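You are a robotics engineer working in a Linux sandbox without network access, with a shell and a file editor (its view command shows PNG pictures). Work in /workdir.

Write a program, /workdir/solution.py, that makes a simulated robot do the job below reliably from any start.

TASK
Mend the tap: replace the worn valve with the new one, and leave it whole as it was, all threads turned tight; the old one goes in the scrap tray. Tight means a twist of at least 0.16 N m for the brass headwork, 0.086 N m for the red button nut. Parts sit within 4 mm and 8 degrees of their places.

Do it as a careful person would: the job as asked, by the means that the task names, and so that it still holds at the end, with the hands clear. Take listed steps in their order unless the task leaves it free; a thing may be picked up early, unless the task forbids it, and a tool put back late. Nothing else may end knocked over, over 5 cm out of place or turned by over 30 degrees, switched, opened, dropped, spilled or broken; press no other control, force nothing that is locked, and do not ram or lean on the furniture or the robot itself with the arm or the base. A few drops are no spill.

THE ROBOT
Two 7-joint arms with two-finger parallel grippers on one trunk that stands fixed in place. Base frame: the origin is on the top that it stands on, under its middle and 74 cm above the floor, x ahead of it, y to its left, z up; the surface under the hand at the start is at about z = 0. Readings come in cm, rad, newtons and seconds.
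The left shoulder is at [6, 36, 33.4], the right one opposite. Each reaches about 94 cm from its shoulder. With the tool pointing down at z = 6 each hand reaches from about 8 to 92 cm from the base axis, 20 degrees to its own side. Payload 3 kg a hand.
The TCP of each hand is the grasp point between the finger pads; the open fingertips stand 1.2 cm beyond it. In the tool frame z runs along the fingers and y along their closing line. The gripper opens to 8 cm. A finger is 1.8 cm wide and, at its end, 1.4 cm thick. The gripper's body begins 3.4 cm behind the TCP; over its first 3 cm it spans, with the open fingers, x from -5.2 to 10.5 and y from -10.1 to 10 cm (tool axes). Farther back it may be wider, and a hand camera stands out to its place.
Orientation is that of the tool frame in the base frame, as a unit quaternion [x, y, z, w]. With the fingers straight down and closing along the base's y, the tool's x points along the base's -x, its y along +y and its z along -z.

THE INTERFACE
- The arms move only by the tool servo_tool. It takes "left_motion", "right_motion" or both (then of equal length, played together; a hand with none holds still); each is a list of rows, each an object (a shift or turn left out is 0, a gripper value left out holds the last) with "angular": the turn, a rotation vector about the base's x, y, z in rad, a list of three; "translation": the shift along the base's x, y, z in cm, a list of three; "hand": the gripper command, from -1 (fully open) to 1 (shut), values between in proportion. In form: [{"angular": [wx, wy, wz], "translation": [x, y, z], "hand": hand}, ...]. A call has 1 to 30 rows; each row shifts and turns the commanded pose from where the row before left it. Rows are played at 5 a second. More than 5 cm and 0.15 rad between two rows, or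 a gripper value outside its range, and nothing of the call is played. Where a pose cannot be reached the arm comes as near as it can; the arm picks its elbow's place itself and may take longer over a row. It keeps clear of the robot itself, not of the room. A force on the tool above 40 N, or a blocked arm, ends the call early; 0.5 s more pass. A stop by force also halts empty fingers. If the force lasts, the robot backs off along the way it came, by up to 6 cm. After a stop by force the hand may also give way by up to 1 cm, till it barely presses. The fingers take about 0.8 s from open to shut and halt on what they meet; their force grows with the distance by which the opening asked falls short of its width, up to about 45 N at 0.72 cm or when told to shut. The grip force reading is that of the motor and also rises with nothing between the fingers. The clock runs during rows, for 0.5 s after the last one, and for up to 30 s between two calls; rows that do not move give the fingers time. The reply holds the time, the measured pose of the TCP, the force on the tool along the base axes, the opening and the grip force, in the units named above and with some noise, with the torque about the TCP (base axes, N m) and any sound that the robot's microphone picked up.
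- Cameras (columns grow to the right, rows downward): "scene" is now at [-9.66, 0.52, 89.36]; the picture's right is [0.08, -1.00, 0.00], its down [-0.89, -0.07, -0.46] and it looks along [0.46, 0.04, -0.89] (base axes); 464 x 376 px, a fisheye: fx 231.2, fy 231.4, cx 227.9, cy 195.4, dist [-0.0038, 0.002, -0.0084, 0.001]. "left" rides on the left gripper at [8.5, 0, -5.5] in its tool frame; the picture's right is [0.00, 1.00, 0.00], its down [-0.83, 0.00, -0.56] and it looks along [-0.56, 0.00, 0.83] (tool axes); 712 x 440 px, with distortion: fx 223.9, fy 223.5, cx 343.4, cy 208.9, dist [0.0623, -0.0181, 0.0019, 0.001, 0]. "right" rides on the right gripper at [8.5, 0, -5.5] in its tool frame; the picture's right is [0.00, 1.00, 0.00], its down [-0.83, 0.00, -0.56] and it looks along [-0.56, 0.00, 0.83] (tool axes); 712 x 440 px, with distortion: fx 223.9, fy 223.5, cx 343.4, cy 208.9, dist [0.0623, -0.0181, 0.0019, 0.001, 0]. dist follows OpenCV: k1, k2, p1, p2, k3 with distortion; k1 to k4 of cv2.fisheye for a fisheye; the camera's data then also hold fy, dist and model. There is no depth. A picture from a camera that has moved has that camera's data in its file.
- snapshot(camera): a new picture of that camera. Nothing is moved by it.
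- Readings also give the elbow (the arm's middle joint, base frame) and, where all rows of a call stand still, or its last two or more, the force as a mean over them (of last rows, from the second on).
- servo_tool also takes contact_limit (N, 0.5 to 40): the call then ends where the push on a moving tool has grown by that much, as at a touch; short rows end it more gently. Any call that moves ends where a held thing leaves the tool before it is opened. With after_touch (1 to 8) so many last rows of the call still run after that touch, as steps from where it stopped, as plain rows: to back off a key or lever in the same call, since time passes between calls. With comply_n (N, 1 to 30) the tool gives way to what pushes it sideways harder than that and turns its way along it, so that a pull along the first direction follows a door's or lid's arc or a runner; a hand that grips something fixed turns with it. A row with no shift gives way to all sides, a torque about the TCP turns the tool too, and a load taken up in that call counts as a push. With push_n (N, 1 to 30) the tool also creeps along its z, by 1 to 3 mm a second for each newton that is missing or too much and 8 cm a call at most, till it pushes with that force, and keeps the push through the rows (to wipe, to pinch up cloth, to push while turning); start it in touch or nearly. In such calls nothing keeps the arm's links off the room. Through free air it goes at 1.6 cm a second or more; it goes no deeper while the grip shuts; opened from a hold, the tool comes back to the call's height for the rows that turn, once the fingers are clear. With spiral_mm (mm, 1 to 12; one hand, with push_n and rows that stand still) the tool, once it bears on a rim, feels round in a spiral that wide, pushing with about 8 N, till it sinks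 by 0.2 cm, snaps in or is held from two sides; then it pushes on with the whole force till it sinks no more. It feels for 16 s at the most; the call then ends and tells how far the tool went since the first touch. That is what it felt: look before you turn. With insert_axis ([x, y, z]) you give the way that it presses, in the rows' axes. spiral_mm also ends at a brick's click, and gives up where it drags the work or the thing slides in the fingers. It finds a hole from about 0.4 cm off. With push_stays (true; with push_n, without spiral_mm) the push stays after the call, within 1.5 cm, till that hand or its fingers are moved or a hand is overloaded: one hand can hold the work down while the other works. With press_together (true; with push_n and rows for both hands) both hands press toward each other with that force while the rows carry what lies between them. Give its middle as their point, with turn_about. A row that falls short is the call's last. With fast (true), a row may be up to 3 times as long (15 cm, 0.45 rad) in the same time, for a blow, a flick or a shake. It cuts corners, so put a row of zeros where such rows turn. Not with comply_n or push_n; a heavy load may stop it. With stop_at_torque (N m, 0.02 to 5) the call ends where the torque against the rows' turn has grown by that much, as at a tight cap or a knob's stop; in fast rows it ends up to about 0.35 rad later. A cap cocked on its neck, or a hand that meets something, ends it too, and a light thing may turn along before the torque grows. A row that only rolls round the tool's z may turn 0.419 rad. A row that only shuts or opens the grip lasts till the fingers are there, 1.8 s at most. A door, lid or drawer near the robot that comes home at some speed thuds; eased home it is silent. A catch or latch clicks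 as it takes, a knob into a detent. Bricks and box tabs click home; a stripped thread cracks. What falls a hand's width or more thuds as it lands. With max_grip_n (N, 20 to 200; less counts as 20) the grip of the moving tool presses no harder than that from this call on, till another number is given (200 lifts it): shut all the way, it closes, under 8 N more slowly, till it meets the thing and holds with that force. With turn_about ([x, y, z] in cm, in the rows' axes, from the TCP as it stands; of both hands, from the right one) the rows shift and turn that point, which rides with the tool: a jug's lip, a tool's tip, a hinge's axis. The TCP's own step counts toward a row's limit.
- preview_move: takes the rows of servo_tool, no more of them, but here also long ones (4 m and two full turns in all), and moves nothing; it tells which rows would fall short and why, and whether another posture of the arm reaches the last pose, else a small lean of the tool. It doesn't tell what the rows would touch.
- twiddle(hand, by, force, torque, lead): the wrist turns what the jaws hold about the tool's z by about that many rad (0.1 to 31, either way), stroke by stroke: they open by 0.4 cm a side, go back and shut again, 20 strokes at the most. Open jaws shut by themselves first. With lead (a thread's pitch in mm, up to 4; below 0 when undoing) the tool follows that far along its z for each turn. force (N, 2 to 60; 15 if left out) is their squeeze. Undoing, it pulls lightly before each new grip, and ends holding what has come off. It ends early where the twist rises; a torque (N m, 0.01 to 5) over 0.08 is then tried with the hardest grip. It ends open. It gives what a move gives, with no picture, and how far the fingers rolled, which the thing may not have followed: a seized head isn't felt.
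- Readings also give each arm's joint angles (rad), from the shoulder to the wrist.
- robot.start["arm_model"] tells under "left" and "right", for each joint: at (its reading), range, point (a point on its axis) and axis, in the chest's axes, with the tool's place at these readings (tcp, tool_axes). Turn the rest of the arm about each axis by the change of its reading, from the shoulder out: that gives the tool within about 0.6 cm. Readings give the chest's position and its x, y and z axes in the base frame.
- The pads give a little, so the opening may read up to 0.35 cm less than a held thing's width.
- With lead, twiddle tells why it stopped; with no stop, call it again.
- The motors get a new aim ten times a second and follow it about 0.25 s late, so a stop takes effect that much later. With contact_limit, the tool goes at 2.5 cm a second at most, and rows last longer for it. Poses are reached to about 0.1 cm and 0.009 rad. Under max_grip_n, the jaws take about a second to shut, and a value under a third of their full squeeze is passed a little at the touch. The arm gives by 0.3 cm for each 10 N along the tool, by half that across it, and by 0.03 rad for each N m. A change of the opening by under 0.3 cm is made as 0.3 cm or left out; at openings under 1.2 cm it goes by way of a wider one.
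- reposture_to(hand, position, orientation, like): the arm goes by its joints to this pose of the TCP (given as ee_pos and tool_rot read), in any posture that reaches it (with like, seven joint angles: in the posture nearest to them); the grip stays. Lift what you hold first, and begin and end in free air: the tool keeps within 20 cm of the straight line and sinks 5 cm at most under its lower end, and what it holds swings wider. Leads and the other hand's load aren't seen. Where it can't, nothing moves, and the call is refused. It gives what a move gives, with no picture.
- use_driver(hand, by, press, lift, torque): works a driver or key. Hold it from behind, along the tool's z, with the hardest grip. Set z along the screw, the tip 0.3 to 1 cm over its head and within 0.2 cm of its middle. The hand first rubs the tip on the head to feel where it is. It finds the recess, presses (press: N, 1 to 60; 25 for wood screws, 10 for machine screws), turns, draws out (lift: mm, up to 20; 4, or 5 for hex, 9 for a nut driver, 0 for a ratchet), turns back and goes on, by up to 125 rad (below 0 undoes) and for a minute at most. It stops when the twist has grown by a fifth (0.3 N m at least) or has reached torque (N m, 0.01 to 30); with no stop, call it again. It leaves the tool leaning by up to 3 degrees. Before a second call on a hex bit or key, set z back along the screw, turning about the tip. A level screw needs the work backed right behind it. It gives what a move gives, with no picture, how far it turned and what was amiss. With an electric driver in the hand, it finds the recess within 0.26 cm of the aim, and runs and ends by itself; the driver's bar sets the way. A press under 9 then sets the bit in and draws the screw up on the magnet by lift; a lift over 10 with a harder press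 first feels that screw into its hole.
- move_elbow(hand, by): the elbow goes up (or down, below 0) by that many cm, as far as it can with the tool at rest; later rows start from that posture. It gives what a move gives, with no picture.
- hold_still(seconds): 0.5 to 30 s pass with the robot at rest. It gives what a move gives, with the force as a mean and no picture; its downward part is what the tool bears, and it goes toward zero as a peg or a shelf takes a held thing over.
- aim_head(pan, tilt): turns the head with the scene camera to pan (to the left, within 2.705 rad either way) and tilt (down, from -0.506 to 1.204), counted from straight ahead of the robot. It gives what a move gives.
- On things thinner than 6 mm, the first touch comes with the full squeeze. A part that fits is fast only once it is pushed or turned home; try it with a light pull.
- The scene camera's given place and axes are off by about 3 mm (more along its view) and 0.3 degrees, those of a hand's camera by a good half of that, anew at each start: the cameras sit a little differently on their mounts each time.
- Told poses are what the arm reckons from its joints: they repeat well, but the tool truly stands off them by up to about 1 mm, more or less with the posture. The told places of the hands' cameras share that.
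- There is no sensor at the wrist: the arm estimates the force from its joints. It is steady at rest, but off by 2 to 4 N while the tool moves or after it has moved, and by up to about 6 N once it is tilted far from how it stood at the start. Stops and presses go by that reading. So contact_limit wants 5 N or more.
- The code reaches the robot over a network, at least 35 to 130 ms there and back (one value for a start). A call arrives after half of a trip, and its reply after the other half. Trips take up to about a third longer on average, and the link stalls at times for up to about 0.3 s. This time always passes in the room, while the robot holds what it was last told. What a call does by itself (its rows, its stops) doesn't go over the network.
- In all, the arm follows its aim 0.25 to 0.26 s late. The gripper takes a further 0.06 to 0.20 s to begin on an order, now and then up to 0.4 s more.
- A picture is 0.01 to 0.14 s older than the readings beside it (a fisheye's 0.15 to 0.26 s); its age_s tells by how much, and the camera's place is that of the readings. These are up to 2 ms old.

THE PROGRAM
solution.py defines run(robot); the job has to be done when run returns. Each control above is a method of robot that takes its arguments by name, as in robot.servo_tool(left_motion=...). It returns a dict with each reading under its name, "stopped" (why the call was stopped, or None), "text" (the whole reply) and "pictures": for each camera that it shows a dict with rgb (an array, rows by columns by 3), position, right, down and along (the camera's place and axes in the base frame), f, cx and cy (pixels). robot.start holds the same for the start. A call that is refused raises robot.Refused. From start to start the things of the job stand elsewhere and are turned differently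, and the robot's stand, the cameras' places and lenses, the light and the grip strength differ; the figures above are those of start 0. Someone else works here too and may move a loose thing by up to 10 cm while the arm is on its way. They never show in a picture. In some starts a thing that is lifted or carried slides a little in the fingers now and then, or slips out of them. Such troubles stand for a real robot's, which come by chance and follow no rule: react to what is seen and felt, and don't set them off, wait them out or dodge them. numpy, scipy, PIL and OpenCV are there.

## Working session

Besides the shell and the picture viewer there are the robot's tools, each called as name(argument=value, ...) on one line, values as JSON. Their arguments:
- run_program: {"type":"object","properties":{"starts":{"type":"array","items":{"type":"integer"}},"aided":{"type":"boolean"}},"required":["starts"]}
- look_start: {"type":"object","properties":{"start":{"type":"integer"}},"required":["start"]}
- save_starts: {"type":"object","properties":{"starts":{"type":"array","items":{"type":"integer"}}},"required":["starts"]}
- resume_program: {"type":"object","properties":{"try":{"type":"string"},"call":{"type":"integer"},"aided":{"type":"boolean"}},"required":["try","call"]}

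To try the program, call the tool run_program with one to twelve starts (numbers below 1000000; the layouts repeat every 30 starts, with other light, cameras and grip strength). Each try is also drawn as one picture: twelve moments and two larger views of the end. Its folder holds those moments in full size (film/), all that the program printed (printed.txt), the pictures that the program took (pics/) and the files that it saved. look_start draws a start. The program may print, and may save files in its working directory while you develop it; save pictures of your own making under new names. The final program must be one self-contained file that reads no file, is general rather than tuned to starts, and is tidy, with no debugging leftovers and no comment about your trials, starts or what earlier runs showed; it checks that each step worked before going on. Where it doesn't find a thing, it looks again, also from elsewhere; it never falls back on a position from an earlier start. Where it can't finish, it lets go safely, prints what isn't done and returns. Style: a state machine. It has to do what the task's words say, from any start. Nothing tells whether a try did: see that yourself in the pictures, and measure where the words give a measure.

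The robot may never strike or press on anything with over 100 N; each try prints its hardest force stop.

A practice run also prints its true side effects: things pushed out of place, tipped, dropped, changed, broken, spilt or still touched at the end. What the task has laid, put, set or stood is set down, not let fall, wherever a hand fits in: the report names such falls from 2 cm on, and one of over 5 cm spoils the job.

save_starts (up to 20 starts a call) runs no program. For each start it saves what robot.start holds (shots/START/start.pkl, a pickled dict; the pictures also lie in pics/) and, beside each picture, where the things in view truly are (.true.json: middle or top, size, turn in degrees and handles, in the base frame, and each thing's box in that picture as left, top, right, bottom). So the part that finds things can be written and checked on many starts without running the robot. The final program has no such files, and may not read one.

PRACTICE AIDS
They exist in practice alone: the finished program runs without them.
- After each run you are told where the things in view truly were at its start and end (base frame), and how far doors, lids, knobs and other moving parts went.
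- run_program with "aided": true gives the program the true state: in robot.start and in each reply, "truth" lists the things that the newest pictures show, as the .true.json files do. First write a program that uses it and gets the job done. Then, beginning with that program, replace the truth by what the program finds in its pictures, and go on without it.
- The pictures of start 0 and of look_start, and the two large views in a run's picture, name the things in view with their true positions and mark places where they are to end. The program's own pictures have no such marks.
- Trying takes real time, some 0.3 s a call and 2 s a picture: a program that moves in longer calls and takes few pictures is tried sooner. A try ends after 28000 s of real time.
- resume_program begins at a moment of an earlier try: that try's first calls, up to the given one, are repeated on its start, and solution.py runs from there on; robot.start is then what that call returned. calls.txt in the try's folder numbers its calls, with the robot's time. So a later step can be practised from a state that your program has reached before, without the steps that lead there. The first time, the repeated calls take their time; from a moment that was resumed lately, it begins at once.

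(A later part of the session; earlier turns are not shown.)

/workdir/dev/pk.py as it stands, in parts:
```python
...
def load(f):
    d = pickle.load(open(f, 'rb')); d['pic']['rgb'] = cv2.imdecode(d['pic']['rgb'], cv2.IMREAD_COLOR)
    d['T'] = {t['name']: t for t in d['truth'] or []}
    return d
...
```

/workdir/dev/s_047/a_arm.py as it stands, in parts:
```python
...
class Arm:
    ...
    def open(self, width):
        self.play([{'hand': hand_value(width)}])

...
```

```bash
cd /workdir; cat dev/s/b_see.py dev/s/c_things.py
```

```text
# --------------------------------------------------------------------------------------------------
# Seeing. A picture of the hand camera is redrawn as the plan of a level plane. Things are found by
# laying the outline that they would have on the edges in that plan.
# --------------------------------------------------------------------------------------------------

class View:
    """A picture of the hand camera, put right by the error of the camera's told place.

    The error is a shift and a turn in the camera's own axes, then a shift along the base's x and y."""

    def __init__(self, picture, error):
        self.picture = picture
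        told = np.array([picture['right'], picture['down'], picture['along']], float).T
        self.origin = np.asarray(picture['position'], float) + told @ error[:3] + point(error[6:], 0)
        self.axes = told @ Rotation.from_rotvec(error[3:6]).as_matrix()

    def pixels(self, points):
        """Where points show in the picture, and whether they do so clear of the fingers."""
        picture = self.picture
        k1, k2, p1, p2, k3 = picture['dist']
        local = (points - self.origin) @ self.axes
        depth = np.maximum(local[..., 2], 1e-3)
        x, y = local[..., 0] / depth, local[..., 1] / depth
        square = np.minimum(x * x + y * y, 4.0)
        gain = 1 + square * (k1 + square * (k2 + square * k3))
        u = picture['cx'] + picture['f'] * (x * gain + 2 * p1 * x * y + p2 * (square + 2 * x * x))
        v = picture['cy'] + picture['fy'] * (y * gain + 2 * p2 * x * y + p1 * (square + 2 * y * y))
        rows, columns = picture['rgb'].shape[:2]
        return u, v, (square < 3.3) & (y < 0.24) & (u > 1) & (u < columns - 2) & (v > 1) & (v < rows - 2)

    def cast(self, points, z):
        """Where the rays from the camera through the points meet the level z."""
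        rays = points - self.origin
        return self.origin[:2] + rays[..., :2] * (z - self.origin[2]) / rays[..., 2:]


class Plan:
    """A view redrawn on a level square round a middle. Its rows go along x, its columns along y."""

    def __init__(self, view, middle, half, cell):
        self.view, self.z, self.cell, self.corner = view, middle[2], cell, middle[:2] - half
        steps = np.arange(round(2 * half / cell) + 1) * cell
        self.xy = self.corner + np.stack(np.meshgrid(steps, steps, indexing='ij'), -1)
        points = np.dstack([self.xy, np.full(self.xy.shape[:2], self.z)])
        u, v, self.seen = view.pixels(points)
        cells_a_pixel = np.linalg.norm(points - view.origin, axis=-1) / view.picture['f'] / cell
        blur = max(0.7, 0.5 / cells_a_pixel[len(steps) // 2, len(steps) // 2])
        smooth = cv2.GaussianBlur(np.asarray(view.picture['rgb'], np.float32), (0, 0), blur)
        rgb = cv2.remap(smooth, np.float32(u), np.float32(v), cv2.INTER_CUBIC, borderMode=cv2.BORDER_REPLICATE)
        self.tone = np.log(rgb.clip(0, 255) + 12)
        scale = np.float32(np.maximum(cells_a_pixel, 1) * self.seen / 8)[..., None]
        along_x, along_y = (cv2.Sobel(self.tone, cv2.CV_32F, *order) * scale for order in ((0, 1), (1, 0)))
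        self.steepness = np.sqrt(np.mean(along_x ** 2 + along_y ** 2, -1))
        slopes = np.dstack([np.mean(along_x ** 2 - along_y ** 2, -1), np.mean(2 * along_x * along_y, -1)])
        self.edges, self.ridges = (slopes / (self.steepness ** 2 + full ** 2)[..., None] for full in (0.03, 0.15))

    def tint(self, mix):
        """A mix of red over green and green over blue, which does not change with the brightness."""
        return np.float32(-np.diff(self.tone, axis=-1) @ mix * self.seen)

    def sample(self, field, points):
        """The values of a field on this plan where the points show."""
        return map_coordinates(field, ((self.view.cast(points, self.z) - self.corner) / self.cell).T, order=1)

    def wanted(self, outline):
        """The edge value that each stroke of an outline calls for, weighted by its length."""
        run = np.diff(self.view.cast(outline, self.z), axis=1)[:, 0]
        length, doubled = np.linalg.norm(run, axis=1), 2 * np.arctan2(run[:, 1], run[:, 0])
        return -np.stack([np.cos(doubled), np.sin(doubled)], 1) * (length / length.sum())[:, None]

    def score(self, outline, sharp=False):
        """How well the edges follow an outline, from about 0 to 1. Sharp favours their steepest line."""
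        field, wanted = self.ridges if sharp else self.edges, self.wanted(outline)
        return float(sum(self.sample(field[..., k], outline.mean(1)) @ wanted[:, k] for k in (0, 1)))

    def slide(self, outline, cells):
        """The scores of an outline shifted by up to so many cells either way."""
        places = np.round((self.view.cast(outline.mean(1), self.z) - self.corner) / self.cell).astype(int)
        low, size = places.min(0), np.ptp(places, axis=0) + 1
        stencil = np.zeros((*size, 2), np.float32)
        np.add.at(stencil, tuple((places - low).T), self.wanted(outline))
        crop = np.float32([[1, 0, cells - low[1]], [0, 1, cells - low[0]]])
        window = cv2.warpAffine(self.edges, crop, tuple(int(n) for n in size[::-1] + 2 * cells))
        return cv2.matchTemplate(window, stencil, cv2.TM_CCORR)


RED, ORANGE, BRASS = (1.0, -1.5), (1.0, 0.3), (-1.2, 1.0)


@dataclass
class Place:
    """A thing's middle, its yaw, how far its axis tilts towards that yaw, and how well it showed."""
    middle: np.ndarray
    yaw: float = 0.0
    tilt: float = 0.0
    score: float = 0.0

    @property
    def xy(self):
        return self.middle[:2]

    @property
    def rot(self):
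        return Rotation.from_euler('yz', [self.tilt, self.yaw])

    def put(self, points):
        """Points given in the thing's own axes, in the base frame."""
        return points @ self.rot.as_matrix().T + self.middle


def match(plans, shape, guess, reach, yaws=(0.0,)):
    """Where within reach of a guess, and at which of the yaws, a shape lies best on the edges."""
    cell = plans[0].cell
    cells, place = math.ceil(reach / cell), replace(guess, score=-math.inf)
    for yaw in yaws:
        scores = sum(plan.slide(shape.outline(replace(guess, yaw=yaw), plan.view.origin), cells) for plan in plans)
        if scores.max() > place.score:
            shift = (np.array(np.unravel_index(scores.argmax(), scores.shape)) - cells) * cell
            place = Place(guess.middle + point(shift, 0), yaw, guess.tilt, scores.max())

    def fit(change, sharp=True):
        moved = Place(place.middle + point(change, 0), change[2])
        return np.mean([plan.score(moved.put(outline), sharp) for plan, outline in zip(plans, outlines)])

    simplex = np.vstack([np.zeros(3), np.diag([2 * cell, 2 * cell, 0.04])])
    for _ in range(2):
        outlines = [shape.outline(place, plan.view.origin) - place.middle for plan in plans]
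        best = minimize(lambda change: -fit(change), simplex[0], method='Nelder-Mead',
                        options={'initial_simplex': simplex, 'xatol': 0.005, 'fatol': 0.002}).x
        place = Place(place.middle + point(best, 0), place.yaw + best[2], place.tilt, fit(best, False))
    return place


def locate(views, shape, guess, reach, yaws=(0.0,), cell=0.25):
    """Match a shape in views."""
    return match([Plan(view, guess.middle, reach + shape.span, cell) for view in views], shape, guess, reach, yaws)


def patch(views, mix, middle, half, size, allowed=lambda xy: True):
    """The middle of the patch of that size in which the views show most of a tint, and how much that is."""
    plans = [Plan(view, middle, half, size / 9) for view in views]
    votes = sum(cv2.GaussianBlur(plan.tint(mix).clip(0, 1), (0, 0), 2.5) for plan in plans) * allowed(plans[0].xy)
    return point(plans[0].xy.reshape(-1, 2)[votes.argmax()], middle[2]), votes.max()


def contrast(tone):
    """How much each cell of a plan differs from its surroundings."""
    return np.abs(tone - cv2.medianBlur(np.uint8(np.clip(40 * tone, 0, 255)), 31) / 40).max(-1)


def oddities(views, earlier, middle, screen):
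    """The places where small things stand out in all the views, from their surroundings and from earlier views
    if there are any. Those that stand out most and lie near the middle come first. What lies behind the
    screen, a cloud of points, does not count."""
    logs, count = 0.0, 0
    for view, before in zip(views, earlier or [None] * len(views)):
        plan = Plan(view, middle, 45, 0.16)
        hull = cv2.convexHull(np.int32((view.cast(screen, plan.z) - plan.corner) / plan.cell))
        odd, seen = contrast(plan.tone), plan.seen & (cv2.fillConvexPoly(np.zeros(plan.seen.shape, np.uint8), hull, 1).T == 0)
        if before:
            old = Plan(before, middle, 45, 0.16)
            odd, seen = np.minimum(odd, contrast(plan.tone - old.tone + 3)), seen & old.seen
        logs, count = logs + seen * np.log(cv2.GaussianBlur(odd * seen, (0, 0), 4) + 0.02), count + seen
    odd = np.float32((count > 0) * np.exp(logs / np.maximum(count, 1) - np.linalg.norm(plan.xy - middle[:2], axis=-1) / 40))
    peaks = (odd == cv2.dilate(odd, np.ones((17, 17)))) & (odd > 0.08)
    return plan.xy[peaks][np.argsort(-odd[peaks])]


# --------------------------------------------------------------------------------------------------
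# The things of the job
# --------------------------------------------------------------------------------------------------

def strokes(lines, spacing):
    """Lines through points, cut into short strokes: an array by stroke, end and axis."""
    pieces = []
    for line in map(np.array, lines):
        for start, end in zip(line, line[1:]):
            points = np.linspace(start, end, int(np.linalg.norm(end - start) / spacing) + 2)
            pieces.append(np.stack([points[:-1], points[1:]], 1))
    return np.concatenate(pieces)


def ring(z, radius, sides=24):
    """A closed line round the upright axis; the radius is that of the circle inside it."""
    angles = (2 * np.arange(sides + 1) + 1) * math.pi / sides
    radius /= math.cos(math.pi / sides)
    return np.stack([radius * np.cos(angles), radius * np.sin(angles), np.full(sides + 1, z)], 1)


def rectangle(length, width):
    return ring(0, 0.5, 4) * [length, width, 1]


class Drawing:
    """A thing that is known by a few lines."""

    def __init__(self, *lines, spacing=0.4):
        self.lines = strokes(lines, spacing)
        self.span = 1 + np.linalg.norm(self.lines[..., :2], axis=-1).max() + 2 * self.lines[..., 2].max()

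    def outline(self, place, eye):
        return place.put(self.lines)


class Solid:
    """A turned part: its rims from the foot up, as (height, radius) or (height, radius, sides), further
    lines on it, the tilts at which it can rest, the turn after which it looks the same again, and the
    turns after which it nearly does."""

    def __init__(self, rims, marks=(), tilts=(0.0,), symmetry=0.0, twins=()):
        self.heights, self.radii = np.array([rim[:2] for rim in rims]).T
        self.height, self.tilts, self.symmetry, self.twins = self.heights[-1], tilts, symmetry, twins
        self.lines = strokes([*(ring(*rim) for rim in rims), *marks], 0.15)
        self.radius = np.linalg.norm(self.lines[..., :2], axis=-1).max()
        self.span = 1 + self.radius + self.height / 2
        self.half = np.array([0, 0, self.height / 2])

    def rest(self, tilt):
        """How high its middle lies over what it rests on."""
        return float(np.max((self.lines[:, 0] - self.half) @ [math.sin(tilt), 0, -math.cos(tilt)]))

    def outline(self, place, eye):
        """The rims, marks and flanks that can be seen from the eye."""
        eye = place.rot.inv().apply(eye - place.middle) + self.half
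        lines = [self.lines]
        for h0, r0, h1, r1 in zip(self.heights, self.radii, self.heights[1:], self.radii[1:]):
            graze = (r0 + (r1 - r0) / max(h1 - h0, 1e-3) * (eye[2] - h0)) / max(math.hypot(*eye[:2]), 1e-3)
            if h1 - h0 > 0.1 and abs(graze) < 1:
                sides = math.atan2(eye[1], eye[0]) + np.array([-1, 1]) * math.acos(graze)
                lines.append(strokes([[point(r0 * heading(side), h0), point(r1 * heading(side), h1)] for side in sides], 0.15))
        lines = np.concatenate(lines)
        rays = eye - lines.mean(1)
        probes = lines.mean(1) + np.geomspace(0.08, 6, 24)[:, None, None] * rays / np.linalg.norm(rays, axis=1)[:, None]
        inside = np.hypot(probes[..., 0], probes[..., 1]) < np.interp(probes[..., 2], self.heights, self.radii, 0, 0) - 0.02
        return place.put(lines[~inside.any(0)] - self.half)

    def evidence(self, plans, place):
        """What speaks for or against a place, besides the outline."""
        return 0.0


class Nut(Solid):
    """The nut tells which way up it is by its red button."""

    def evidence(self, plans, place):
        button, axis = place.put(ring(0, 0.4) + self.half), place.rot.apply([0, 0, 1])
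        reds = [np.mean(plan.sample(plan.tint(RED), button) > 0.25) for plan in plans
                if axis @ (plan.view.origin - place.middle) > 0.25 * np.linalg.norm(plan.view.origin - place.middle)]
        return 0.5 * (np.mean(reds) - 0.5) if reds else 0.0


class Handle(Solid):
    """The handle tells which way up it is by the seams in the underside of its hub."""
    SEAMS = strokes([[[0.45 * x, y, -0.65], [0.9 * x, y, -0.65]] for x in (-1, 1) for y in (-0.54, -0.34, 0.34, 0.54)], 0.1)

    def evidence(self, plans, place):
        if place.tilt == 0:
            return 0.0
        return max(np.mean([plan.score(replace(place, yaw=place.yaw + turn).put(self.SEAMS)) for plan in plans])
                   for turn in (0, QUARTER)) - 0.15


@dataclass(eq=False)
class Part:
    """A part of the tap. Its heights count from its foot."""
    name: str
    shape: Solid
    seat: float             # the level of its foot on the tap
    entry: float            # the level of its foot where it may first meet the tap
    grip: float             # the TCP's height on it when it is held upright
    width: float            # the opening then
    opening: float          # the opening that passes over it
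    side_grip: tuple        # the height at which it is held when it has fallen over, and the opening then
    shoulder: tuple         # the height of a face that the fingertips can feel on the tap, and the opening for that
    turns: int = 0          # of its thread
    pitch: float = 0.0
    squeeze: float = 0.0    # the grip to screw it in with, in N: the fingers slip well above the twist called for

    @property
    def mouth(self):
        """The level of its foot when it stands loose on the tap."""
        return self.seat + self.turns * self.pitch


SPOKE = np.array([[0.97, 0.45, 0.65], [1.6, 0.45, 0.65], [2.3, 0.65, 0.65], [2.72, 0.55, 0.65], [2.9, 0.25, 0.65]])
SPOKES = [Place(np.zeros(3), k * QUARTER).put(np.vstack([SPOKE, SPOKE[::-1] * [1, -1, 1]])) for k in range(4)]

NUT = Part('red button nut',
           Nut([(0, 0.68), (0.22, 0.9), (1.1, 0.9), (1.2, 0.73)], [ring(0, 0.3)], (0, QUARTER, math.pi)),
           seat=15.0, entry=15.6, grip=1.42, width=1.8, opening=2.9, side_grip=(0.6, 1.8), shoulder=(1.2, 0.0),
           turns=6, pitch=0.095, squeeze=32)
HANDLE = Part('cross handle',
              Handle([(0, 0.96, 4), (1.3, 0.96, 4)], [*SPOKES, ring(0, 0.37, 4), ring(1.3, 0.37, 4)], (0, math.pi), QUARTER),
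              seat=13.7, entry=15.6, grip=1.38, width=2.9, opening=6.0, side_grip=(0.65, 5.7), shoulder=(1.3, 1.3))
COLLAR = Part('spindle collar',
              Solid([(0, 1.02), (1.2, 1.02)], [ring(0, 0.62), ring(1.2, 0.62)], (0, QUARTER)),
              seat=12.5, entry=15.6, grip=1.4, width=2.0, opening=3.2, side_grip=(0.6, 2.0), shoulder=(1.2, 1.4))
COVER = Part('bell cover',
             Solid([(0, 2.05), (1.75, 2.05), (2.5, 1.7), (3.0, 0.62)], [ring(0, 1.7)], (0, QUARTER, 2.02, math.pi)),
             seat=9.5, entry=13.4, grip=2.8, width=4.0, opening=5.4, side_grip=(1.1, 4.0), shoulder=(2.95, 1.6))
HEADWORK = Part('brass headwork',
                Solid([(0, 1.1), (0.6, 1.1), (0.6, 1.3, 6), (2.2, 1.3, 6), (2.2, 0.87), (2.8, 0.87), (2.8, 0.52), (4.8, 0.52),
                       (4.8, 0.32, 4), (6.05, 0.32, 4), (6.05, 0.22), (6.7, 0.22)], (), (0, QUARTER, 1.8), math.pi, (TURN / 6, TURN / 3)),
                seat=8.9, entry=11.4, grip=3.6, width=1.75, opening=3.5, side_grip=(4.45, 1.0), shoulder=(2.2, 2.2),
                turns=3, pitch=0.2, squeeze=200)
NEW_VALVE = Part('new valve',
                 Solid([(0, 1.05), (0.6, 1.05), (0.6, 0.3), (3.3, 0.3)], (), (0, 1.87)),
                 seat=8.1, entry=9.5, grip=2.9, width=0.55, opening=2.4, side_grip=(2.4, 0.55), shoulder=(3.3, 0.0))
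WORN_VALVE = replace(NEW_VALVE, name='worn valve')
MENDED = [NEW_VALVE, HEADWORK, COVER, COLLAR, HANDLE, NUT]

BUTTON = Drawing(ring(0, 0.73), spacing=0.1)
PLATE = Drawing(rectangle(16, 14) + [1.5, 0, 0])
TRAY = Drawing(rectangle(12, 13))
BOARD = Drawing(rectangle(10, 10))
TUB = Drawing(rectangle(24, 31), rectangle(22.2, 29.2))
LEAFLET = Drawing([[8, -21, 15], [0, -21, 0], [0, 21, 0], [8, 21, 15]])
BUTTON_TOP, BODY_TOP, PLATE_TOP, TRAY_RIM, TRAY_FLOOR, BOARD_TOP, TUB_RIM = 16.2, 9.5, 2.3, 2.5, 0.4, 0.9, 9.0


def find_button(views, near, reach):
    """The red button on the whole tap, or None."""
    middle, redness = patch(views, RED, point(near, BUTTON_TOP), reach, 1.3)
    return locate(views, BUTTON, Place(middle), 0.4, cell=0.05) if redness > 0.3 else None


def fit_camera(sightings):
    """The tap's axis and the camera's error that best explain the button's places in uncorrected views."""
    def misses(unknowns):
        button, error = point(unknowns, BUTTON_TOP), np.append(unknowns[2:], [0, 0])
        pixels = [np.subtract(View(view.picture, error).pixels(button)[:2], view.pixels(place.middle)[:2])
                  for view, place in sightings]
        return np.append(np.ravel(pixels) / 0.6, unknowns[2:] / np.repeat([0.17, 0.003], 3))

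    unknowns = least_squares(misses, np.append(sightings[-1][1].xy, np.zeros(6)), loss='soft_l1', f_scale=2.0).x
    return unknowns[:2], np.append(unknowns[2:], [0, 0])


def find_part(views, shape, xy, floors, reach, cell=0.05, tilts=None):
    """The likeliest place and posture of a part that rests near xy on one of these levels."""
    found = []
    for floor, tilt in product(floors, tilts or shape.tilts):
        guess = Place(point(xy, floor + shape.rest(tilt)), 0.0, tilt)
        plans = [Plan(view, guess.middle, reach + shape.span, cell) for view in views]
        if 0 < tilt < math.pi:
            places = [match(plans, shape, guess, reach, yaws) for yaws in np.arange(0, TURN, TURN / 48).reshape(2, -1)]
        else:
            place = match(plans, shape, guess, reach, np.arange(0, shape.symmetry + 0.01, 0.1))
            places = [place, *(match(plans, shape, place, cell, [place.yaw + turn]) for turn in shape.twins)]
        found += [replace(place, score=place.score + shape.evidence(plans, place)) for place in places]
    return max(found, key=lambda place: place.score)
```

```bash
cd /workdir; cat dev/s/d_room.py; cat dev/lg.sh dev/lc.sh; ls -d */ | head; ls tries 2>/dev/null | tail -12
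```

```text
# --------------------------------------------------------------------------------------------------
# The room: what stands where, and how low the hand may go
# --------------------------------------------------------------------------------------------------

def lattice(*spans, spacing=1.7):
    """Points that fill a box, given by its spans along x, y and z."""
    steps = [np.linspace(low, high, math.ceil(abs(high - low) / spacing) + 1) for low, high in spans]
    return np.stack(np.meshgrid(*steps), -1).reshape(-1, 3)


HAND = np.vstack([lattice((-2, 2), (-10.2, 10.2), (-3.4, -11.5)), lattice((-5.3, -3), (-1.8, 1.8), (-4.6, -8.1)),
                  lattice((7.6, 10.1), (-1.8, 1.8), (-4.9, -6)), lattice((3, 11.2), (-1.8, 1.8), (-6.7, -9.5)),
                  lattice((-4, 4), (-4, 4), (-10, -34), spacing=2.7)])
FINGER = np.vstack([lattice((-0.9, 0.9), (0, 1.4), (TIP, -1.5), spacing=0.5), lattice((-1, 1), (1, 2.6), (-1.6, -3.4), spacing=0.8)])
WRIST = lattice((-5, 5), (-5, 5), (-5, 5), spacing=2.5)
LOOSE_TOP = 7.0
TUB_TOP = 11.5


def finger_depth(lean):
    """How far the TCP has to stay over a level for the fingertips to be just clear of it."""
    return 0.12 + TIP * math.cos(lean) + 0.9 * abs(math.sin(lean))


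def hand_body(pose):
    """Points of the gripper's body and of the wrist, counted from the TCP."""
    inward = (SHOULDER['right'] - pose.pos[:2]) / distance(pose.pos, SHOULDER['right'])
    leaning = pose.rot * orientation(pose.yaw).inv()
    return np.vstack([pose.rot.apply(HAND), leaning.apply(point(8.8 * inward, 21)) + WRIST])


@dataclass
class Block:
    """An upright box on the table. With a slope, its top rises from its near side; a part can lie under its overhang."""
    xy: np.ndarray
    yaw: float
    length: float
    width: float
    top: float
    slope: float = 1e4
    overhang: float = 0.0

    def local(self, points):
        return (points[..., :2] - self.xy) @ np.stack([heading(self.yaw), heading(self.yaw + QUARTER)], 1)

    def gap(self, points):
        """How far outside it the points are, seen from above; below 0 inside."""
        beyond = np.abs(self.local(points)) - [self.length / 2, self.width / 2]
        return np.linalg.norm(np.maximum(beyond, 0), axis=-1) + np.minimum(beyond.max(-1), 0)

    def height(self, points, margin):
        ramp = self.slope * (self.local(points)[..., 0] + self.length / 2 + margin)
        return np.where(self.gap(points) < margin, np.minimum(self.top, ramp), 0.0)


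@dataclass
class Hold:
    """How a part sits in the hand: its middle and axis in the tool frame, and its yaw less the hand's."""
    part: Part
    middle: np.ndarray
    axis: np.ndarray
    spin: float
    width: float
    doubt: float    # how much lower than this it may hang, if it was gripped anyhow

    @classmethod
    def of(cls, part, place, pose, width, doubt=0.0):
        middle, axis = pose.rot.inv().apply([place.middle - pose.pos, place.rot.apply([0, 0, 1])])
        return cls(part, middle, axis, place.yaw - pose.yaw, width, doubt)

    def place(self, pose):
        axis = pose.rot.apply(self.axis)
        tilt = math.acos(np.clip(axis[2], -1, 1))
        yaw = math.atan2(axis[1], axis[0]) if math.sin(tilt) > 0.1 else pose.yaw + self.spin
        return Place(pose.pos + pose.rot.apply(self.middle), yaw, tilt)

    def pose(self, xy, floor, yaw, lean):
        """The pose of the hand at which the part rests on a level at xy."""
        place = self.place(Pose(np.zeros(3), yaw, lean))
        return Pose(point(xy, floor + self.part.shape.rest(place.tilt)) - place.middle, yaw, lean)


class Room:
    """What is known of the things on the table."""

    def __init__(self):
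        self.tap = self.tray = self.board = self.tub = self.leaflet = None
        self.stack = [WORN_VALVE, *MENDED[1:]]
        self.loose = {}
        self.failed = []    # where grips have been tried since the last one that worked
        self.bare = np.zeros((0, 2))
        self.far_edge, self.right_edge = math.inf, -math.inf

    def see_tray(self, views, near, reach):
        """Find the scrap tray by its colour and its rim. Tells whether it showed."""
        away_from_tub = (lambda xy: self.tub_block().gap(xy) > 6) if self.tub else (lambda xy: True)
        middle, _ = patch(views, ORANGE, point(near, TRAY_RIM), reach, 9.0, away_from_tub)
        tray = locate(views, TRAY, Place(middle), 4.0, np.arange(0, math.pi, 0.06), cell=0.15)
        if tray.score > 0.25:
            self.tray = tray
        return tray.score > 0.25

    def see_rest(self, views):
        """Find the spares board, the things that stand in the way, and the bare table."""
        def find(shape, middle, reach, yaws):
            place = locate(views, shape, Place(np.array(middle, float)), reach, yaws)
            place = locate(views, shape, place, 4.0, place.yaw + np.linspace(-0.06, 0.06, 7))
            return place if place.score > 0.25 else None

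        self.board = find(BOARD, [35, 5, BOARD_TOP], 45, np.arange(0, QUARTER, 0.06))
        self.tub = find(TUB, [50, 0, TUB_RIM], 35, np.arange(0, math.pi, 0.03))
        self.leaflet = find(LEAFLET, [45, 40, 0], 25, np.arange(-0.6, 0.6, 0.02))
        plans = [Plan(view, point(self.tap.xy, 0), 55, 0.5) for view in views]
        near = np.linalg.norm(plans[0].xy - self.tap.xy, axis=-1) < 25
        table = np.zeros(near.shape, bool)
        for plan in plans:
            smooth = cv2.erode(np.uint8((plan.steepness < 0.02) & plan.seen), np.ones((2, 2)))
            labels = cv2.connectedComponents(smooth, connectivity=4)[1]
            table |= labels == np.bincount(labels[near & (smooth > 0)], minlength=2)[1:].argmax() + 1
        table = cv2.morphologyEx(np.uint8(table), cv2.MORPH_CLOSE, np.ones((3, 3)))
        self.bare = plans[0].xy[::2, ::2][cv2.distanceTransform(table, cv2.DIST_L2, 3)[::2, ::2] > 8]
        self.far_edge = max(self.bare[:, 0].max() + 4, self.tub.xy[0] + 11.5 if self.tub else 0)
        self.right_edge = self.bare[:, 1].min() - 4

    def tub_block(self):
        return Block(self.tub.xy, self.tub.yaw, 24, 31, TUB_RIM, overhang=1.7)

    def tray_block(self):
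        return Block(self.tray.xy, self.tray.yaw, 12, 13, TRAY_FLOOR)

    def loose_block(self, part):
        place, shape = self.loose[part], part.shape
        length = 2 * shape.rest(abs(QUARTER - place.tilt))
        return Block(place.xy, place.yaw, length, 2 * shape.radius, place.middle[2] + shape.rest(place.tilt))

    def floors(self):
        """The blocks that a part can rest on."""
        floors = [Block(self.tap.xy + 1.5 * heading(self.tap.yaw), self.tap.yaw, 16, 14, PLATE_TOP)]
        if self.tray:
            floors.append(self.tray_block())
        if self.board:
            floors.append(Block(self.board.xy, self.board.yaw, 10, 10, BOARD_TOP))
        return floors

    def levels(self, xy):
        """The levels that a part at xy may rest on; near an edge there are two."""
        return sorted({max(float(floor.height(xy, margin)) for floor in self.floors()) for margin in (-0.8, 0.8)})

    def fixtures(self):
        """The blocks of all but the loose parts."""
        tap, top = self.tap, max([BODY_TOP] + [part.seat + part.shape.height for part in self.stack])
        across = 6.0 if HANDLE in self.stack else 4.4
        blocks = [*self.floors(), Block(tap.xy, tap.yaw, across, across, top),
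                  Block(tap.xy + 4 * heading(tap.yaw), tap.yaw, 8, 2.6, BODY_TOP)]
        if self.tray:
            for yaw, (out, width) in zip(self.tray.yaw + QUARTER * np.arange(4), [(5.85, 13), (6.35, 12)] * 2):
                blocks.append(Block(self.tray.xy + out * heading(yaw), yaw, 0.7, width, TRAY_RIM))
        if self.tub:
            blocks += [self.tub_block(), Block(self.tub.xy, self.tub.yaw, 17, 24, TUB_TOP)]
        if self.leaflet:
            blocks.append(Block(self.leaflet.xy + 9.7 * heading(self.leaflet.yaw), self.leaflet.yaw, 19.4, 43, 27, 1.9))
        return blocks

    def blocks(self, without=None):
        return self.fixtures() + [self.loose_block(part) for part in self.loose if part is not without]

    def lowest(self, pose, opening, floor=0.0, margin=0.3, without=None, hold=None):
        """The lowest level of the TCP at which the hand is clear of the blocks and of a level floor."""
        finger = FINGER + [0, opening / 2, 0]
        fingers = pose.rot.apply(np.vstack([finger, finger * [1, -1, 1]]))
        groups = [(hand_body(pose), margin + 0.7, 0.3), (fingers, margin, 0.08)]
        if hold:
            shape = hold.part.shape
            groups.append((hold.place(pose).put(shape.lines[::3, 0] - shape.half) - pose.pos, margin + 0.7, 0.3))
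        blocks = [block for block in self.blocks(without) if block.gap(pose.pos) < 20 + 25 * abs(pose.lean)]
        return max(np.max(np.max([block.height(points + pose.pos, around) for block in blocks], 0, initial=floor) + over - points[:, 2])
                   for points, around, over in groups)

    def clear_of_wall(self, start, end):
        """Whether the hand keeps off the wall behind the table's far edge on its way between two poses."""
        return all(pose.pos[0] + hand_body(pose)[:, 0].max() < self.far_edge + 2.5 for pose in start.way_to(end, 10))

    def free_spots(self, part):
        """Places on the bare table for a part. The best are near the tap, leave room for the hand, are easy to
        reach, and have no way over the tub between them and the tap."""
        spots = self.bare
        to_tap, to_right, to_left, to_trunk = (np.linalg.norm(spots - xy, axis=1)
                                               for xy in (self.tap.xy, SHOULDER['right'], SHOULDER['left'], 0))
        crowding = [(13.5 if block.top > 4.2 else 6.2 + part.shape.radius) - block.gap(spots) for block in self.blocks(without=part)]
        faults = [*crowding, 36 - to_right, to_right - 63, 28 - to_left, 28 - to_trunk,
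                  spots[:, 0] + 13 - self.far_edge, self.right_edge + 10 - spots[:, 1]]
        if self.tub:
            faults.append(4 - self.tub_block().gap(np.linspace(self.tap.xy, spots, 20)).min(0))
        order = np.argsort(to_tap + 2 * np.sum(np.maximum(faults, 0) ** 2, 0))
        return spots[order][np.max(crowding, 0)[order] < 4.5]

    def tap_points(self):
        """Points round the whole tap."""
        return np.vstack([ring(PLATE_TOP, 2.3), ring(BUTTON_TOP, 3.3)]) + point(self.tap.xy, 0)

    def neighbours(self, xy, reach, without=None):
        """The loose parts of the tap within reach of xy, the nearest first."""
        parts = [part for part in MENDED if part in self.loose and part is not without and distance(self.loose[part].xy, xy) < reach]
        return sorted(parts, key=lambda part: distance(self.loose[part].xy, xy))

    def failures(self, xy):
        return sum(distance(xy, other) < 1.5 for other in self.failed)

    def in_tray(self, part):
        return part in self.loose and self.tray_block().gap(self.loose[part].xy) < -0.8

    def parts_at(self, xy, without):
        """The parts that were last recognised or laid at xy."""
        blocks = {part: self.loose_block(part) for part, place in self.loose.items() if place.score and part is not without}
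        return [part for part, block in blocks.items() if distance(xy, block.xy) < max(block.length, block.width) / 2 + 0.3]

    def could_lie_at(self, xy, part, views):
        """Whether something that shows at xy could be this part: it is on the table, is not the robot, the tray's
        rim or a part as large, has not been gripped at in vain, and is not hidden behind a block in all the views."""
        if xy[0] > self.far_edge or xy[1] < self.right_edge or min(distance(xy, foot) for foot in [(0, 0), *SHOULDER.values()]) < 14:
            return False
        if -0.9 < self.tray_block().gap(xy) < 0.5 or self.failures(xy) > 3:
            return False
        if any(other.shape.span >= part.shape.span for other in self.parts_at(xy, part)):
            return False
        return any(self.in_sight(xy, view.origin) for view in views)

    def in_sight(self, xy, eye):
        """Whether nothing large hides a part at xy from the eye."""
        ray = np.linspace(point(xy, PLATE_TOP + 0.5), eye, 40)
        return all(np.all(block.height(ray, 0.3 - block.overhang * (ray[:, 2] < 5)) < ray[:, 2]) for block in self.fixtures())
#!/bin/bash
# top-level log of a run between two sim times
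awk -v a=${2:-0} -v b=${3:-9999} '/^ *[0-9]+\.[0-9] [A-Z]/{t=$1} t>=a&&t<=b&&!/^      /{print}' /workdir/runs/$1/log.txt | sed 's/ previews.*//' | cut -c1-${4:-170}
#!/bin/bash
# all lines of a run's log between two sim times
awk -v a=$2 -v b=$3 '/^ *[0-9]+\.[0-9] [A-Z]/{t=$1} /^      \. /{t=$2} t>=a&&t<=b&&!/centre/{print}' /workdir/runs/$1/log.txt | sed 's/ previews.*//; s/^      //; s/ T -\?[0-9.]* / /' | cut -c1-${4:-200}
__pycache__/
dev/
pics/
runs/
shots/
start0/
```

```bash
cd /workdir; dev/lg.sh 047_start136 | tail -70; ls runs/047_start136 | tail -30
```

```text
 439.5 PICK brass headwork
   first_in_reach [31.58, -0.44, 3.6] yaw 0.39 lean 0.00
 454.4 FIT brass headwork
   in hand [31.47, -0.47, 4.85] yaw 117 tilt 0 score 0.10 expected 121
   first_in_reach [18.69, 7.65, 12.93] yaw 3.33 lean 0.00
   contact [18.7, 7.6, 12.8] yaw -76.0 tilt 0 wanted 15 axis [18.69, 7.65]
 466.1 SCREW brass headwork
 508.7 TIGHTEN_HEADWORK brass headwork
   feel foot-seat -0.02
   first_in_reach [20.65, 13.32, 16.25] yaw 1.24 lean 0.00
   see_on_tap [18.67, 7.61, 12.25] yaw 102 tilt 0 score 0.58 | true [18.7, 7.6, 12.3] yaw -77.0 tilt 0
   feel foot-seat -0.05
   first_in_reach [20.65, 13.32, 16.25] yaw 1.24 lean 0.00
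   see_on_tap [18.67, 7.62, 12.25] yaw 102 tilt 0 score 0.60 | true [18.7, 7.6, 12.3] yaw -77.0 tilt 0
 561.2 CHECK brass headwork
   feel foot-seat -0.05
 569.3 FIND bell cover
   first_in_reach [43.6, -31.74, 9.5] yaw 1.24 lean 0.00
   examine [41.6, -37.4] -> [41.6, -37.51, 1.5] yaw 0 tilt 0 score 0.78 | true [41.6, -37.4, 1.5] yaw -105.0 tilt 0
 575.2 PICK bell cover
   first_in_reach [41.6, -37.51, 2.8] yaw 1.18 lean 0.00
 589.0 FIT bell cover
   first_in_reach [18.69, 7.65, 12.3] yaw 2.75 lean 0.00
 607.4 CHECK bell cover
   feel foot-seat 0.0
 621.0 FIND spindle collar
   first_in_reach [46.4, -23.16, 8.6] yaw 2.35 lean 0.00
   examine [50.6, -27.4] -> [50.6, -27.4, 0.6] yaw 0 tilt 0 score 0.75 | true [50.6, -27.4, 0.6] yaw -75.0 tilt 0
 624.3 PICK spindle collar
   first_in_reach [50.6, -27.4, 1.4] yaw 2.36 lean 0.00
 639.7 FIT spindle collar
   first_in_reach [18.69, 7.65, 13.9] yaw 0.79 lean 0.00
 656.6 CHECK spindle collar
   feel foot-seat -0.05
 663.9 FIND cross handle
   first_in_reach [44.88, -22.17, 8.65] yaw 0.79 lean 0.00
   examine [40.6, -26.4] -> [40.61, -26.49, 0.65] yaw 15 tilt 0 score 0.69 | true [40.6, -26.5, 0.7] yaw -75.0 tilt 0
 669.0 PICK cross handle
   first_in_reach [40.61, -26.49, 1.38] yaw 1.05 lean 0.00
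 679.8 FIT cross handle
   first_in_reach [18.69, 7.65, 15.08] yaw 1.00 lean 0.00
 694.1 CHECK cross handle
   feel foot-seat -0.01
 701.9 FIND red button nut
   first_in_reach [30.88, -1.37, 12.6] yaw 1.00 lean 0.00
   examine [27.6, -6.4] -> [27.64, -6.44, 0.6] yaw 4 tilt 0 score 1.10 | true [27.7, -6.4, 0.6] yaw -30.0 tilt 0
 705.4 PICK red button nut
   first_in_reach [27.64, -6.44, 1.42] yaw 0.98 lean 0.00
   TROUBLE in pick : it is not between the fingers
 716.7 RECOVER red button nut
 724.2 FIND red button nut
   first_in_reach [30.99, -1.46, 12.6] yaw 0.98 lean 0.00
   examine [27.6, -6.4] -> None | true [23.6, -11.7, 0.6] yaw -33.0 tilt 0
   first_in_reach [28.56, -8.37, 8.6] yaw 0.60 lean 0.00
   examine [23.6, -11.8] -> [23.56, -11.74, 0.6] yaw -2 tilt 0 score 0.89 | true [23.6, -11.7, 0.6] yaw -33.0 tilt 0
 742.5 PICK red button nut
   first_in_reach [23.56, -11.74, 1.42] yaw 0.59 lean 0.00
 758.2 FIT red button nut
   first_in_reach [18.69, 7.65, 16.99] yaw 3.74 lean 0.00
   contact [18.7, 7.6, 16.1] yaw 43.0 tilt 0 wanted 15 axis [18.69, 7.65]
 766.1 SCREW red button nut
 838.8 TIGHTEN_NUT red button nut
   feel foot-seat 0.0
 870.3 CHECK red button nut
   feel foot-seat -0.02
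 881.0 FIND worn valve
   first_in_reach [27.35, -17.46, 10.05] yaw 1.24 lean 0.00
   examine [25.4, -23.1] -> [25.43, -23.17, 2.05] yaw -4 tilt 0 score 0.77 | true [25.4, -23.1, 2.1] yaw -74.0 tilt 0
 890.0 FINISH worn valve
END 892.7 troubles {'red button nut': 3, 'cross handle': 1, 'spindle collar': 1, 'bell cover': 1, 'brass headwork': 1, 'worn valve': 5, 'new valve': 1}
005_aim_nut.pk
006_aim_nut.pk
007_aim_nut.pk
008_take_handle.pk
009_set_down_valve.pk
010_find_valve.pk
011_find_valve.pk
012_find_headwork.pk
013_fit_headwork.pk
014_fit_headwork.pk
015_tighten_headwork_headwork.pk
016_tighten_headwork_headwork.pk
017_find_cover.pk
018_find_collar.pk
019_find_handle.pk
020_find_nut.pk
021_find_nut.pk
022_find_nut.pk
023_find_nut.pk
024_find_nut.pk
025_find_nut.pk
026_fit_nut.pk
027_find_valve.pk
calls.txt
film
film.png
log.txt
pics
printed.txt
solution.py
```

```bash
cd /workdir; cat > /tmp/hy.py <<'E'
import pickle,glob,sys
for r in sys.argv[1:]:
    print(r)
    for f in sorted(glob.glob('/workdir/runs/%s/*.pk'%r)):
        d=pickle.load(open(f,'rb'))
        T={t['name']:t for t in d['truth'] or []}
        s=' '.join('%s %s'%(k.split()[-1],T[k]['yaw']) for k in T if k in('cross handle','brass headwork','red button nut') or 'tap' in k or 'plate' in k)
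        print('  ',f.split('/')[-1],s)
E
python3 /tmp/hy.py 047_start136 | tail -22; dev/lc.sh 047_start136 679 700; dev/lc.sh 047_start136 836 881
```

```text
   006_aim_nut.pk tap -74.0 handle -74.0 nut -74.0 leaflet -90.0
   007_aim_nut.pk tap -74.0 handle -74.0 nut -74.0 leaflet -90.0
   008_take_handle.pk tap -74.0 handle -74.0 headwork -74.0 leaflet -90.0
   009_set_down_valve.pk tap -74.0 handle -75.0 headwork 121.0 nut -30.0 leaflet -90.0
   010_find_valve.pk tap -74.0 handle -75.0 headwork 121.0 nut -30.0 leaflet -90.0
   011_find_valve.pk tap -74.0 handle -75.0 leaflet -90.0
   012_find_headwork.pk tap -74.0 handle -75.0 headwork 121.0 nut -30.0 leaflet -90.0
   013_fit_headwork.pk tap -74.0 handle -75.0 headwork 116.0 nut -30.0 leaflet -90.0
   014_fit_headwork.pk tap -74.0 handle -75.0 headwork -76.0 nut -30.0 leaflet -90.0
   015_tighten_headwork_headwork.pk tap -74.0 handle -75.0 headwork -77.0 leaflet -90.0
   016_tighten_headwork_headwork.pk tap -74.0 handle -75.0 headwork -77.0 leaflet -90.0
   017_find_cover.pk tap -74.0 handle -75.0 nut -30.0 leaflet -90.0
   018_find_collar.pk tap -74.0 handle -75.0 nut -30.0 leaflet -90.0
   019_find_handle.pk tap -74.0 handle -75.0 nut -30.0 leaflet -90.0
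   020_find_nut.pk tap -74.0 handle -77.0 headwork -77.0 nut -30.0 leaflet -90.0
   021_find_nut.pk tap -74.0 handle -77.0 nut -33.0 leaflet -90.0
   022_find_nut.pk tap -74.0 handle -77.0 headwork -77.0 nut -33.0 leaflet -90.0
   023_find_nut.pk tap -74.0 handle -77.0 nut -33.0 leaflet -90.0
   024_find_nut.pk tap -74.0 handle -77.0 leaflet -90.0
   025_find_nut.pk tap -74.0 handle -77.0 nut -33.0 leaflet -90.0
   026_fit_nut.pk tap -74.0 handle -77.0 headwork -77.0 nut 43.0 leaflet -90.0
   027_find_valve.pk tap -74.0 handle -68.0 leaflet -90.0
.  679.8 servo 3   [40.62, -26.46, 2.85] F [0.0, 2.0, -1.4] w 2.95 q [0.6, 0.3, -0.2, 2.8, 0.6, 0.1, -1.3] 
 679.8 FIT cross handle
   first_in_reach [18.69, 7.65, 15.08] yaw 1.00 lean 0.00
.  681.5 servo 5   [40.58, -26.49, 18.0] F [-0.6, 0.6, -0.6] w 2.95 q [0.9, -0.3, -0.7, 2.8, -0.4, 0.6, -0.5] 
.  685.3 servo 12   [18.76, 7.63, 18.05] F [-0.9, 0.1, 0.1] w 2.95 q [1.3, -0.0, -0.0, 2.5, 0.0, 0.6, 0.3] 
.  686.8 servo 1   [18.68, 7.66, 17.51] F [0.7, 1.1, 1.2] w 2.95 q [1.3, -0.0, -0.0, 2.5, 0.0, 0.6, 0.3] 
.  691.1 servo 20  {'contact_limit': 6} [18.73, 7.69, 15.12] F [-1.0, 0.3, 2.0] w 2.95 q [1.3, 0.1, -0.0, 2.5, 0.0, 0.5, 0.3] stopped in row 19 (right hand): the force on the tool changed by as much a
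.  691.9 servo 1   [18.73, 7.69, 15.12] F [-0.9, 0.3, 1.6] w 2.95 q [1.3, 0.1, -0.0, 2.5, 0.0, 0.5, 0.3] 
.  693.1 servo 1 [-0.5]  [18.73, 7.69, 15.11] F [-0.9, 0.4, 1.5] w 6.05 q [1.3, 0.1, -0.0, 2.5, 0.0, 0.5, 0.3] 
.  694.1 servo 2   [18.72, 7.65, 17.17] F [0.1, -1.3, -0.5] w 6.05 q [1.3, 0.0, -0.0, 2.5, 0.0, 0.6, 0.3] 
 694.1 CHECK cross handle
.  694.9 servo 1   [18.71, 7.67, 18.48] F [-0.5, -0.2, -0.5] w 6.05 q [1.3, -0.0, -0.0, 2.5, 0.0, 0.6, 0.3] 
.  695.6 servo 1   [18.72, 7.67, 18.47] F [-0.6, -0.3, -0.5] w 6.05 q [1.3, -0.0, -0.0, 2.5, 0.0, 0.6, 0.3] 
.  698.6 servo 1 [0.675]  [18.71, 7.66, 18.43] F [-0.5, -0.3, -0.5] w 1.35 q [1.3, -0.0, -0.0, 2.5, 0.0, 0.6, 0.3] 
.  837.2 servo 7   [18.7, 7.61, 16.32] F [-1.5, -3.2, 3.7] w 1.77 q [0.6, 0.0, 0.7, 2.5, -0.0, 0.6, -0.4] 
.  838.8 servo 1 [0.275]  [18.7, 7.61, 16.32] F [0.4, 0.9, 2.6] w 2.88 q [0.6, 0.0, 0.7, 2.5, -0.0, 0.6, -0.4] 
 838.8 TIGHTEN_NUT red button nut
.  839.6 servo 1   [18.66, 7.7, 18.49] F [0.9, 1.0, 0.0] w 2.88 q [0.6, -0.0, 0.7, 2.5, 0.0, 0.6, -0.5] 
.  840.8 servo 3   [18.74, 7.67, 18.48] F [0.0, 1.4, 0.3] w 2.88 q [0.6, -0.0, 0.7, 2.5, 0.0, 0.6, -0.8] 
.  842.6 servo 1 [1.0]  [18.73, 7.66, 18.49] F [-0.2, 1.7, 1.3] w 0.0 q [0.6, -0.0, 0.7, 2.5, 0.0, 0.6, -0.8] 
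.  843.6 servo 2  {'contact_limit': 7} [18.7, 7.69, 17.97] F [0.7, 1.1, 2.5] w 0.0 q [0.6, -0.0, 0.7, 2.5, 0.0, 0.6, -0.8] 
.  845.4 servo 8  {'contact_limit': 6} [18.68, 7.68, 17.48] F [0.9, 0.3, 2.8] w 0.0 q [0.6, -0.0, 0.7, 2.5, 0.0, 0.6, -0.8] stopped in row 6 (right hand): the force on the tool changed by as much as w
   feel foot-seat 0.0
.  846.2 servo 1   [18.68, 7.69, 17.69] F [0.5, 0.4, 0.7] w 0.0 q [0.6, -0.0, 0.7, 2.5, 0.0, 0.6, -0.8] 
.  847.4 servo 1 [0.275]  [18.68, 7.69, 17.68] F [0.5, 0.4, 0.7] w 2.9 q [0.6, -0.0, 0.7, 2.5, 0.0, 0.6, -0.8] 
.  848.7 servo 4  {'contact_limit': 9} [18.67, 7.73, 16.36] F [0.7, 0.4, 2.4] w 2.9 q [0.6, 0.0, 0.7, 2.5, -0.0, 0.6, -0.7] 
.  861.8 twidd 0  {'hand': 'right', 'by': 12.566370614359172, 'force': 32, 'torque': 0.129} [18.67, 7.75, 16.36] F [0.2, 0.7, 2.5] w 2.98 q [0.6, 0.0, 0.7, 2.5, -0.0, 0.6, -0.4] the twist at the wrist
.  862.6 servo 1 [0.275]  [18.67, 7.75, 16.36] F [0.1, 0.7, 2.4] w 2.98 q [0.6, 0.0, 0.7, 2.5, -0.0, 0.6, -0.4] 
.  863.4 servo 1   [18.68, 7.76, 16.36] F [0.8, 0.5, 1.2] w 2.98 q [0.6, 0.0, 0.7, 2.5, -0.0, 0.6, -0.7] 
.  864.1 servo 1   [18.76, 7.6, 16.36] F [-0.3, 0.4, 0.4] w 2.98 q [0.6, 0.0, 0.7, 2.6, -0.0, 0.6, -0.7] 
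.  865.5 servo 1 [1.0] {'max_grip_n': 32} [18.71, 7.63, 16.36] F [-0.5, 0.7, 0.8] w 1.82 q [0.6, 0.0, 0.7, 2.6, -0.0, 0.6, -0.7] 
.  867.7 servo 8   [18.71, 7.63, 16.36] F [-1.0, 1.5, 2.3] w 1.82 q [0.6, 0.0, 0.6, 2.5, -0.0, 0.6, 0.1] 
.  868.5 servo 1   [18.71, 7.65, 16.39] F [-0.9, 1.5, 2.2] w 1.82 q [0.6, 0.0, 0.6, 2.5, -0.0, 0.6, 0.1] 
.  869.5 servo 1 [0.275]  [18.72, 7.65, 16.38] F [-0.6, 1.5, 2.1] w 2.92 q [0.6, 0.0, 0.6, 2.5, -0.0, 0.6, 0.1] 
.  870.3 servo 1   [18.69, 7.63, 17.82] F [0.9, -0.4, -0.5] w 2.92 q [0.6, -0.0, 0.6, 2.5, 0.0, 0.6, 0.0] 
 870.3 CHECK red button nut
.  871.0 servo 1   [18.7, 7.62, 18.47] F [1.0, -0.8, -0.9] w 2.92 q [0.6, -0.0, 0.6, 2.5, 0.0, 0.6, 0.0] 
.  871.8 servo 1   [18.71, 7.63, 18.46] F [0.9, -0.8, -1.0] w 2.92 q [0.6, -0.0, 0.6, 2.5, 0.0, 0.6, 0.0] 
.  873.6 servo 1 [1.0]  [18.71, 7.61, 18.51] F [0.1, -1.0, 0.4] w 0.0 q [0.6, -0.0, 0.6, 2.5, 0.0, 0.6, 0.0] 
.  874.6 servo 2  {'contact_limit': 7} [18.71, 7.64, 17.99] F [0.8, -0.7, 1.7] w 0.0 q [0.6, -0.0, 0.6, 2.5, 0.0, 0.6, 0.0] 
.  876.5 servo 8  {'contact_limit': 6} [18.69, 7.67, 17.46] F [0.9, -0.2, 2.6] w 0.0 q [0.6, -0.0, 0.6, 2.5, 0.0, 0.6, 0.0] stopped in row 7 (right hand): the force on the tool changed by as much as w
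   feel foot-seat -0.02
.  877.4 servo 1   [18.68, 7.58, 18.27] F [0.9, 1.7, -0.2] w 0.0 q [0.6, -0.0, 0.6, 2.5, 0.0, 0.6, 0.0] 
.  879.8 servo 8   [35.98, -10.08, 28.04] F [-1.5, 2.0, 2.0] w 0.0 q [0.5, -0.4, 0.2, 2.6, 0.1, 0.9, -0.6] 
.  881.0 repos 0  {'hand': 'right', 'position': [36.0, -10.0, 28.0], 'orientation': [-0.5801737339754033, 0.814492749142089, 0.0, 0.0], 'like': [0.714090698612158, -0.2, 0.0, 2.5, 0.0, 0.8, -0.5237932
 881.0 FIND worn valve
   first_in_reach [27.35, -17.46, 10.05] yaw 1.24 lean 0.00
```

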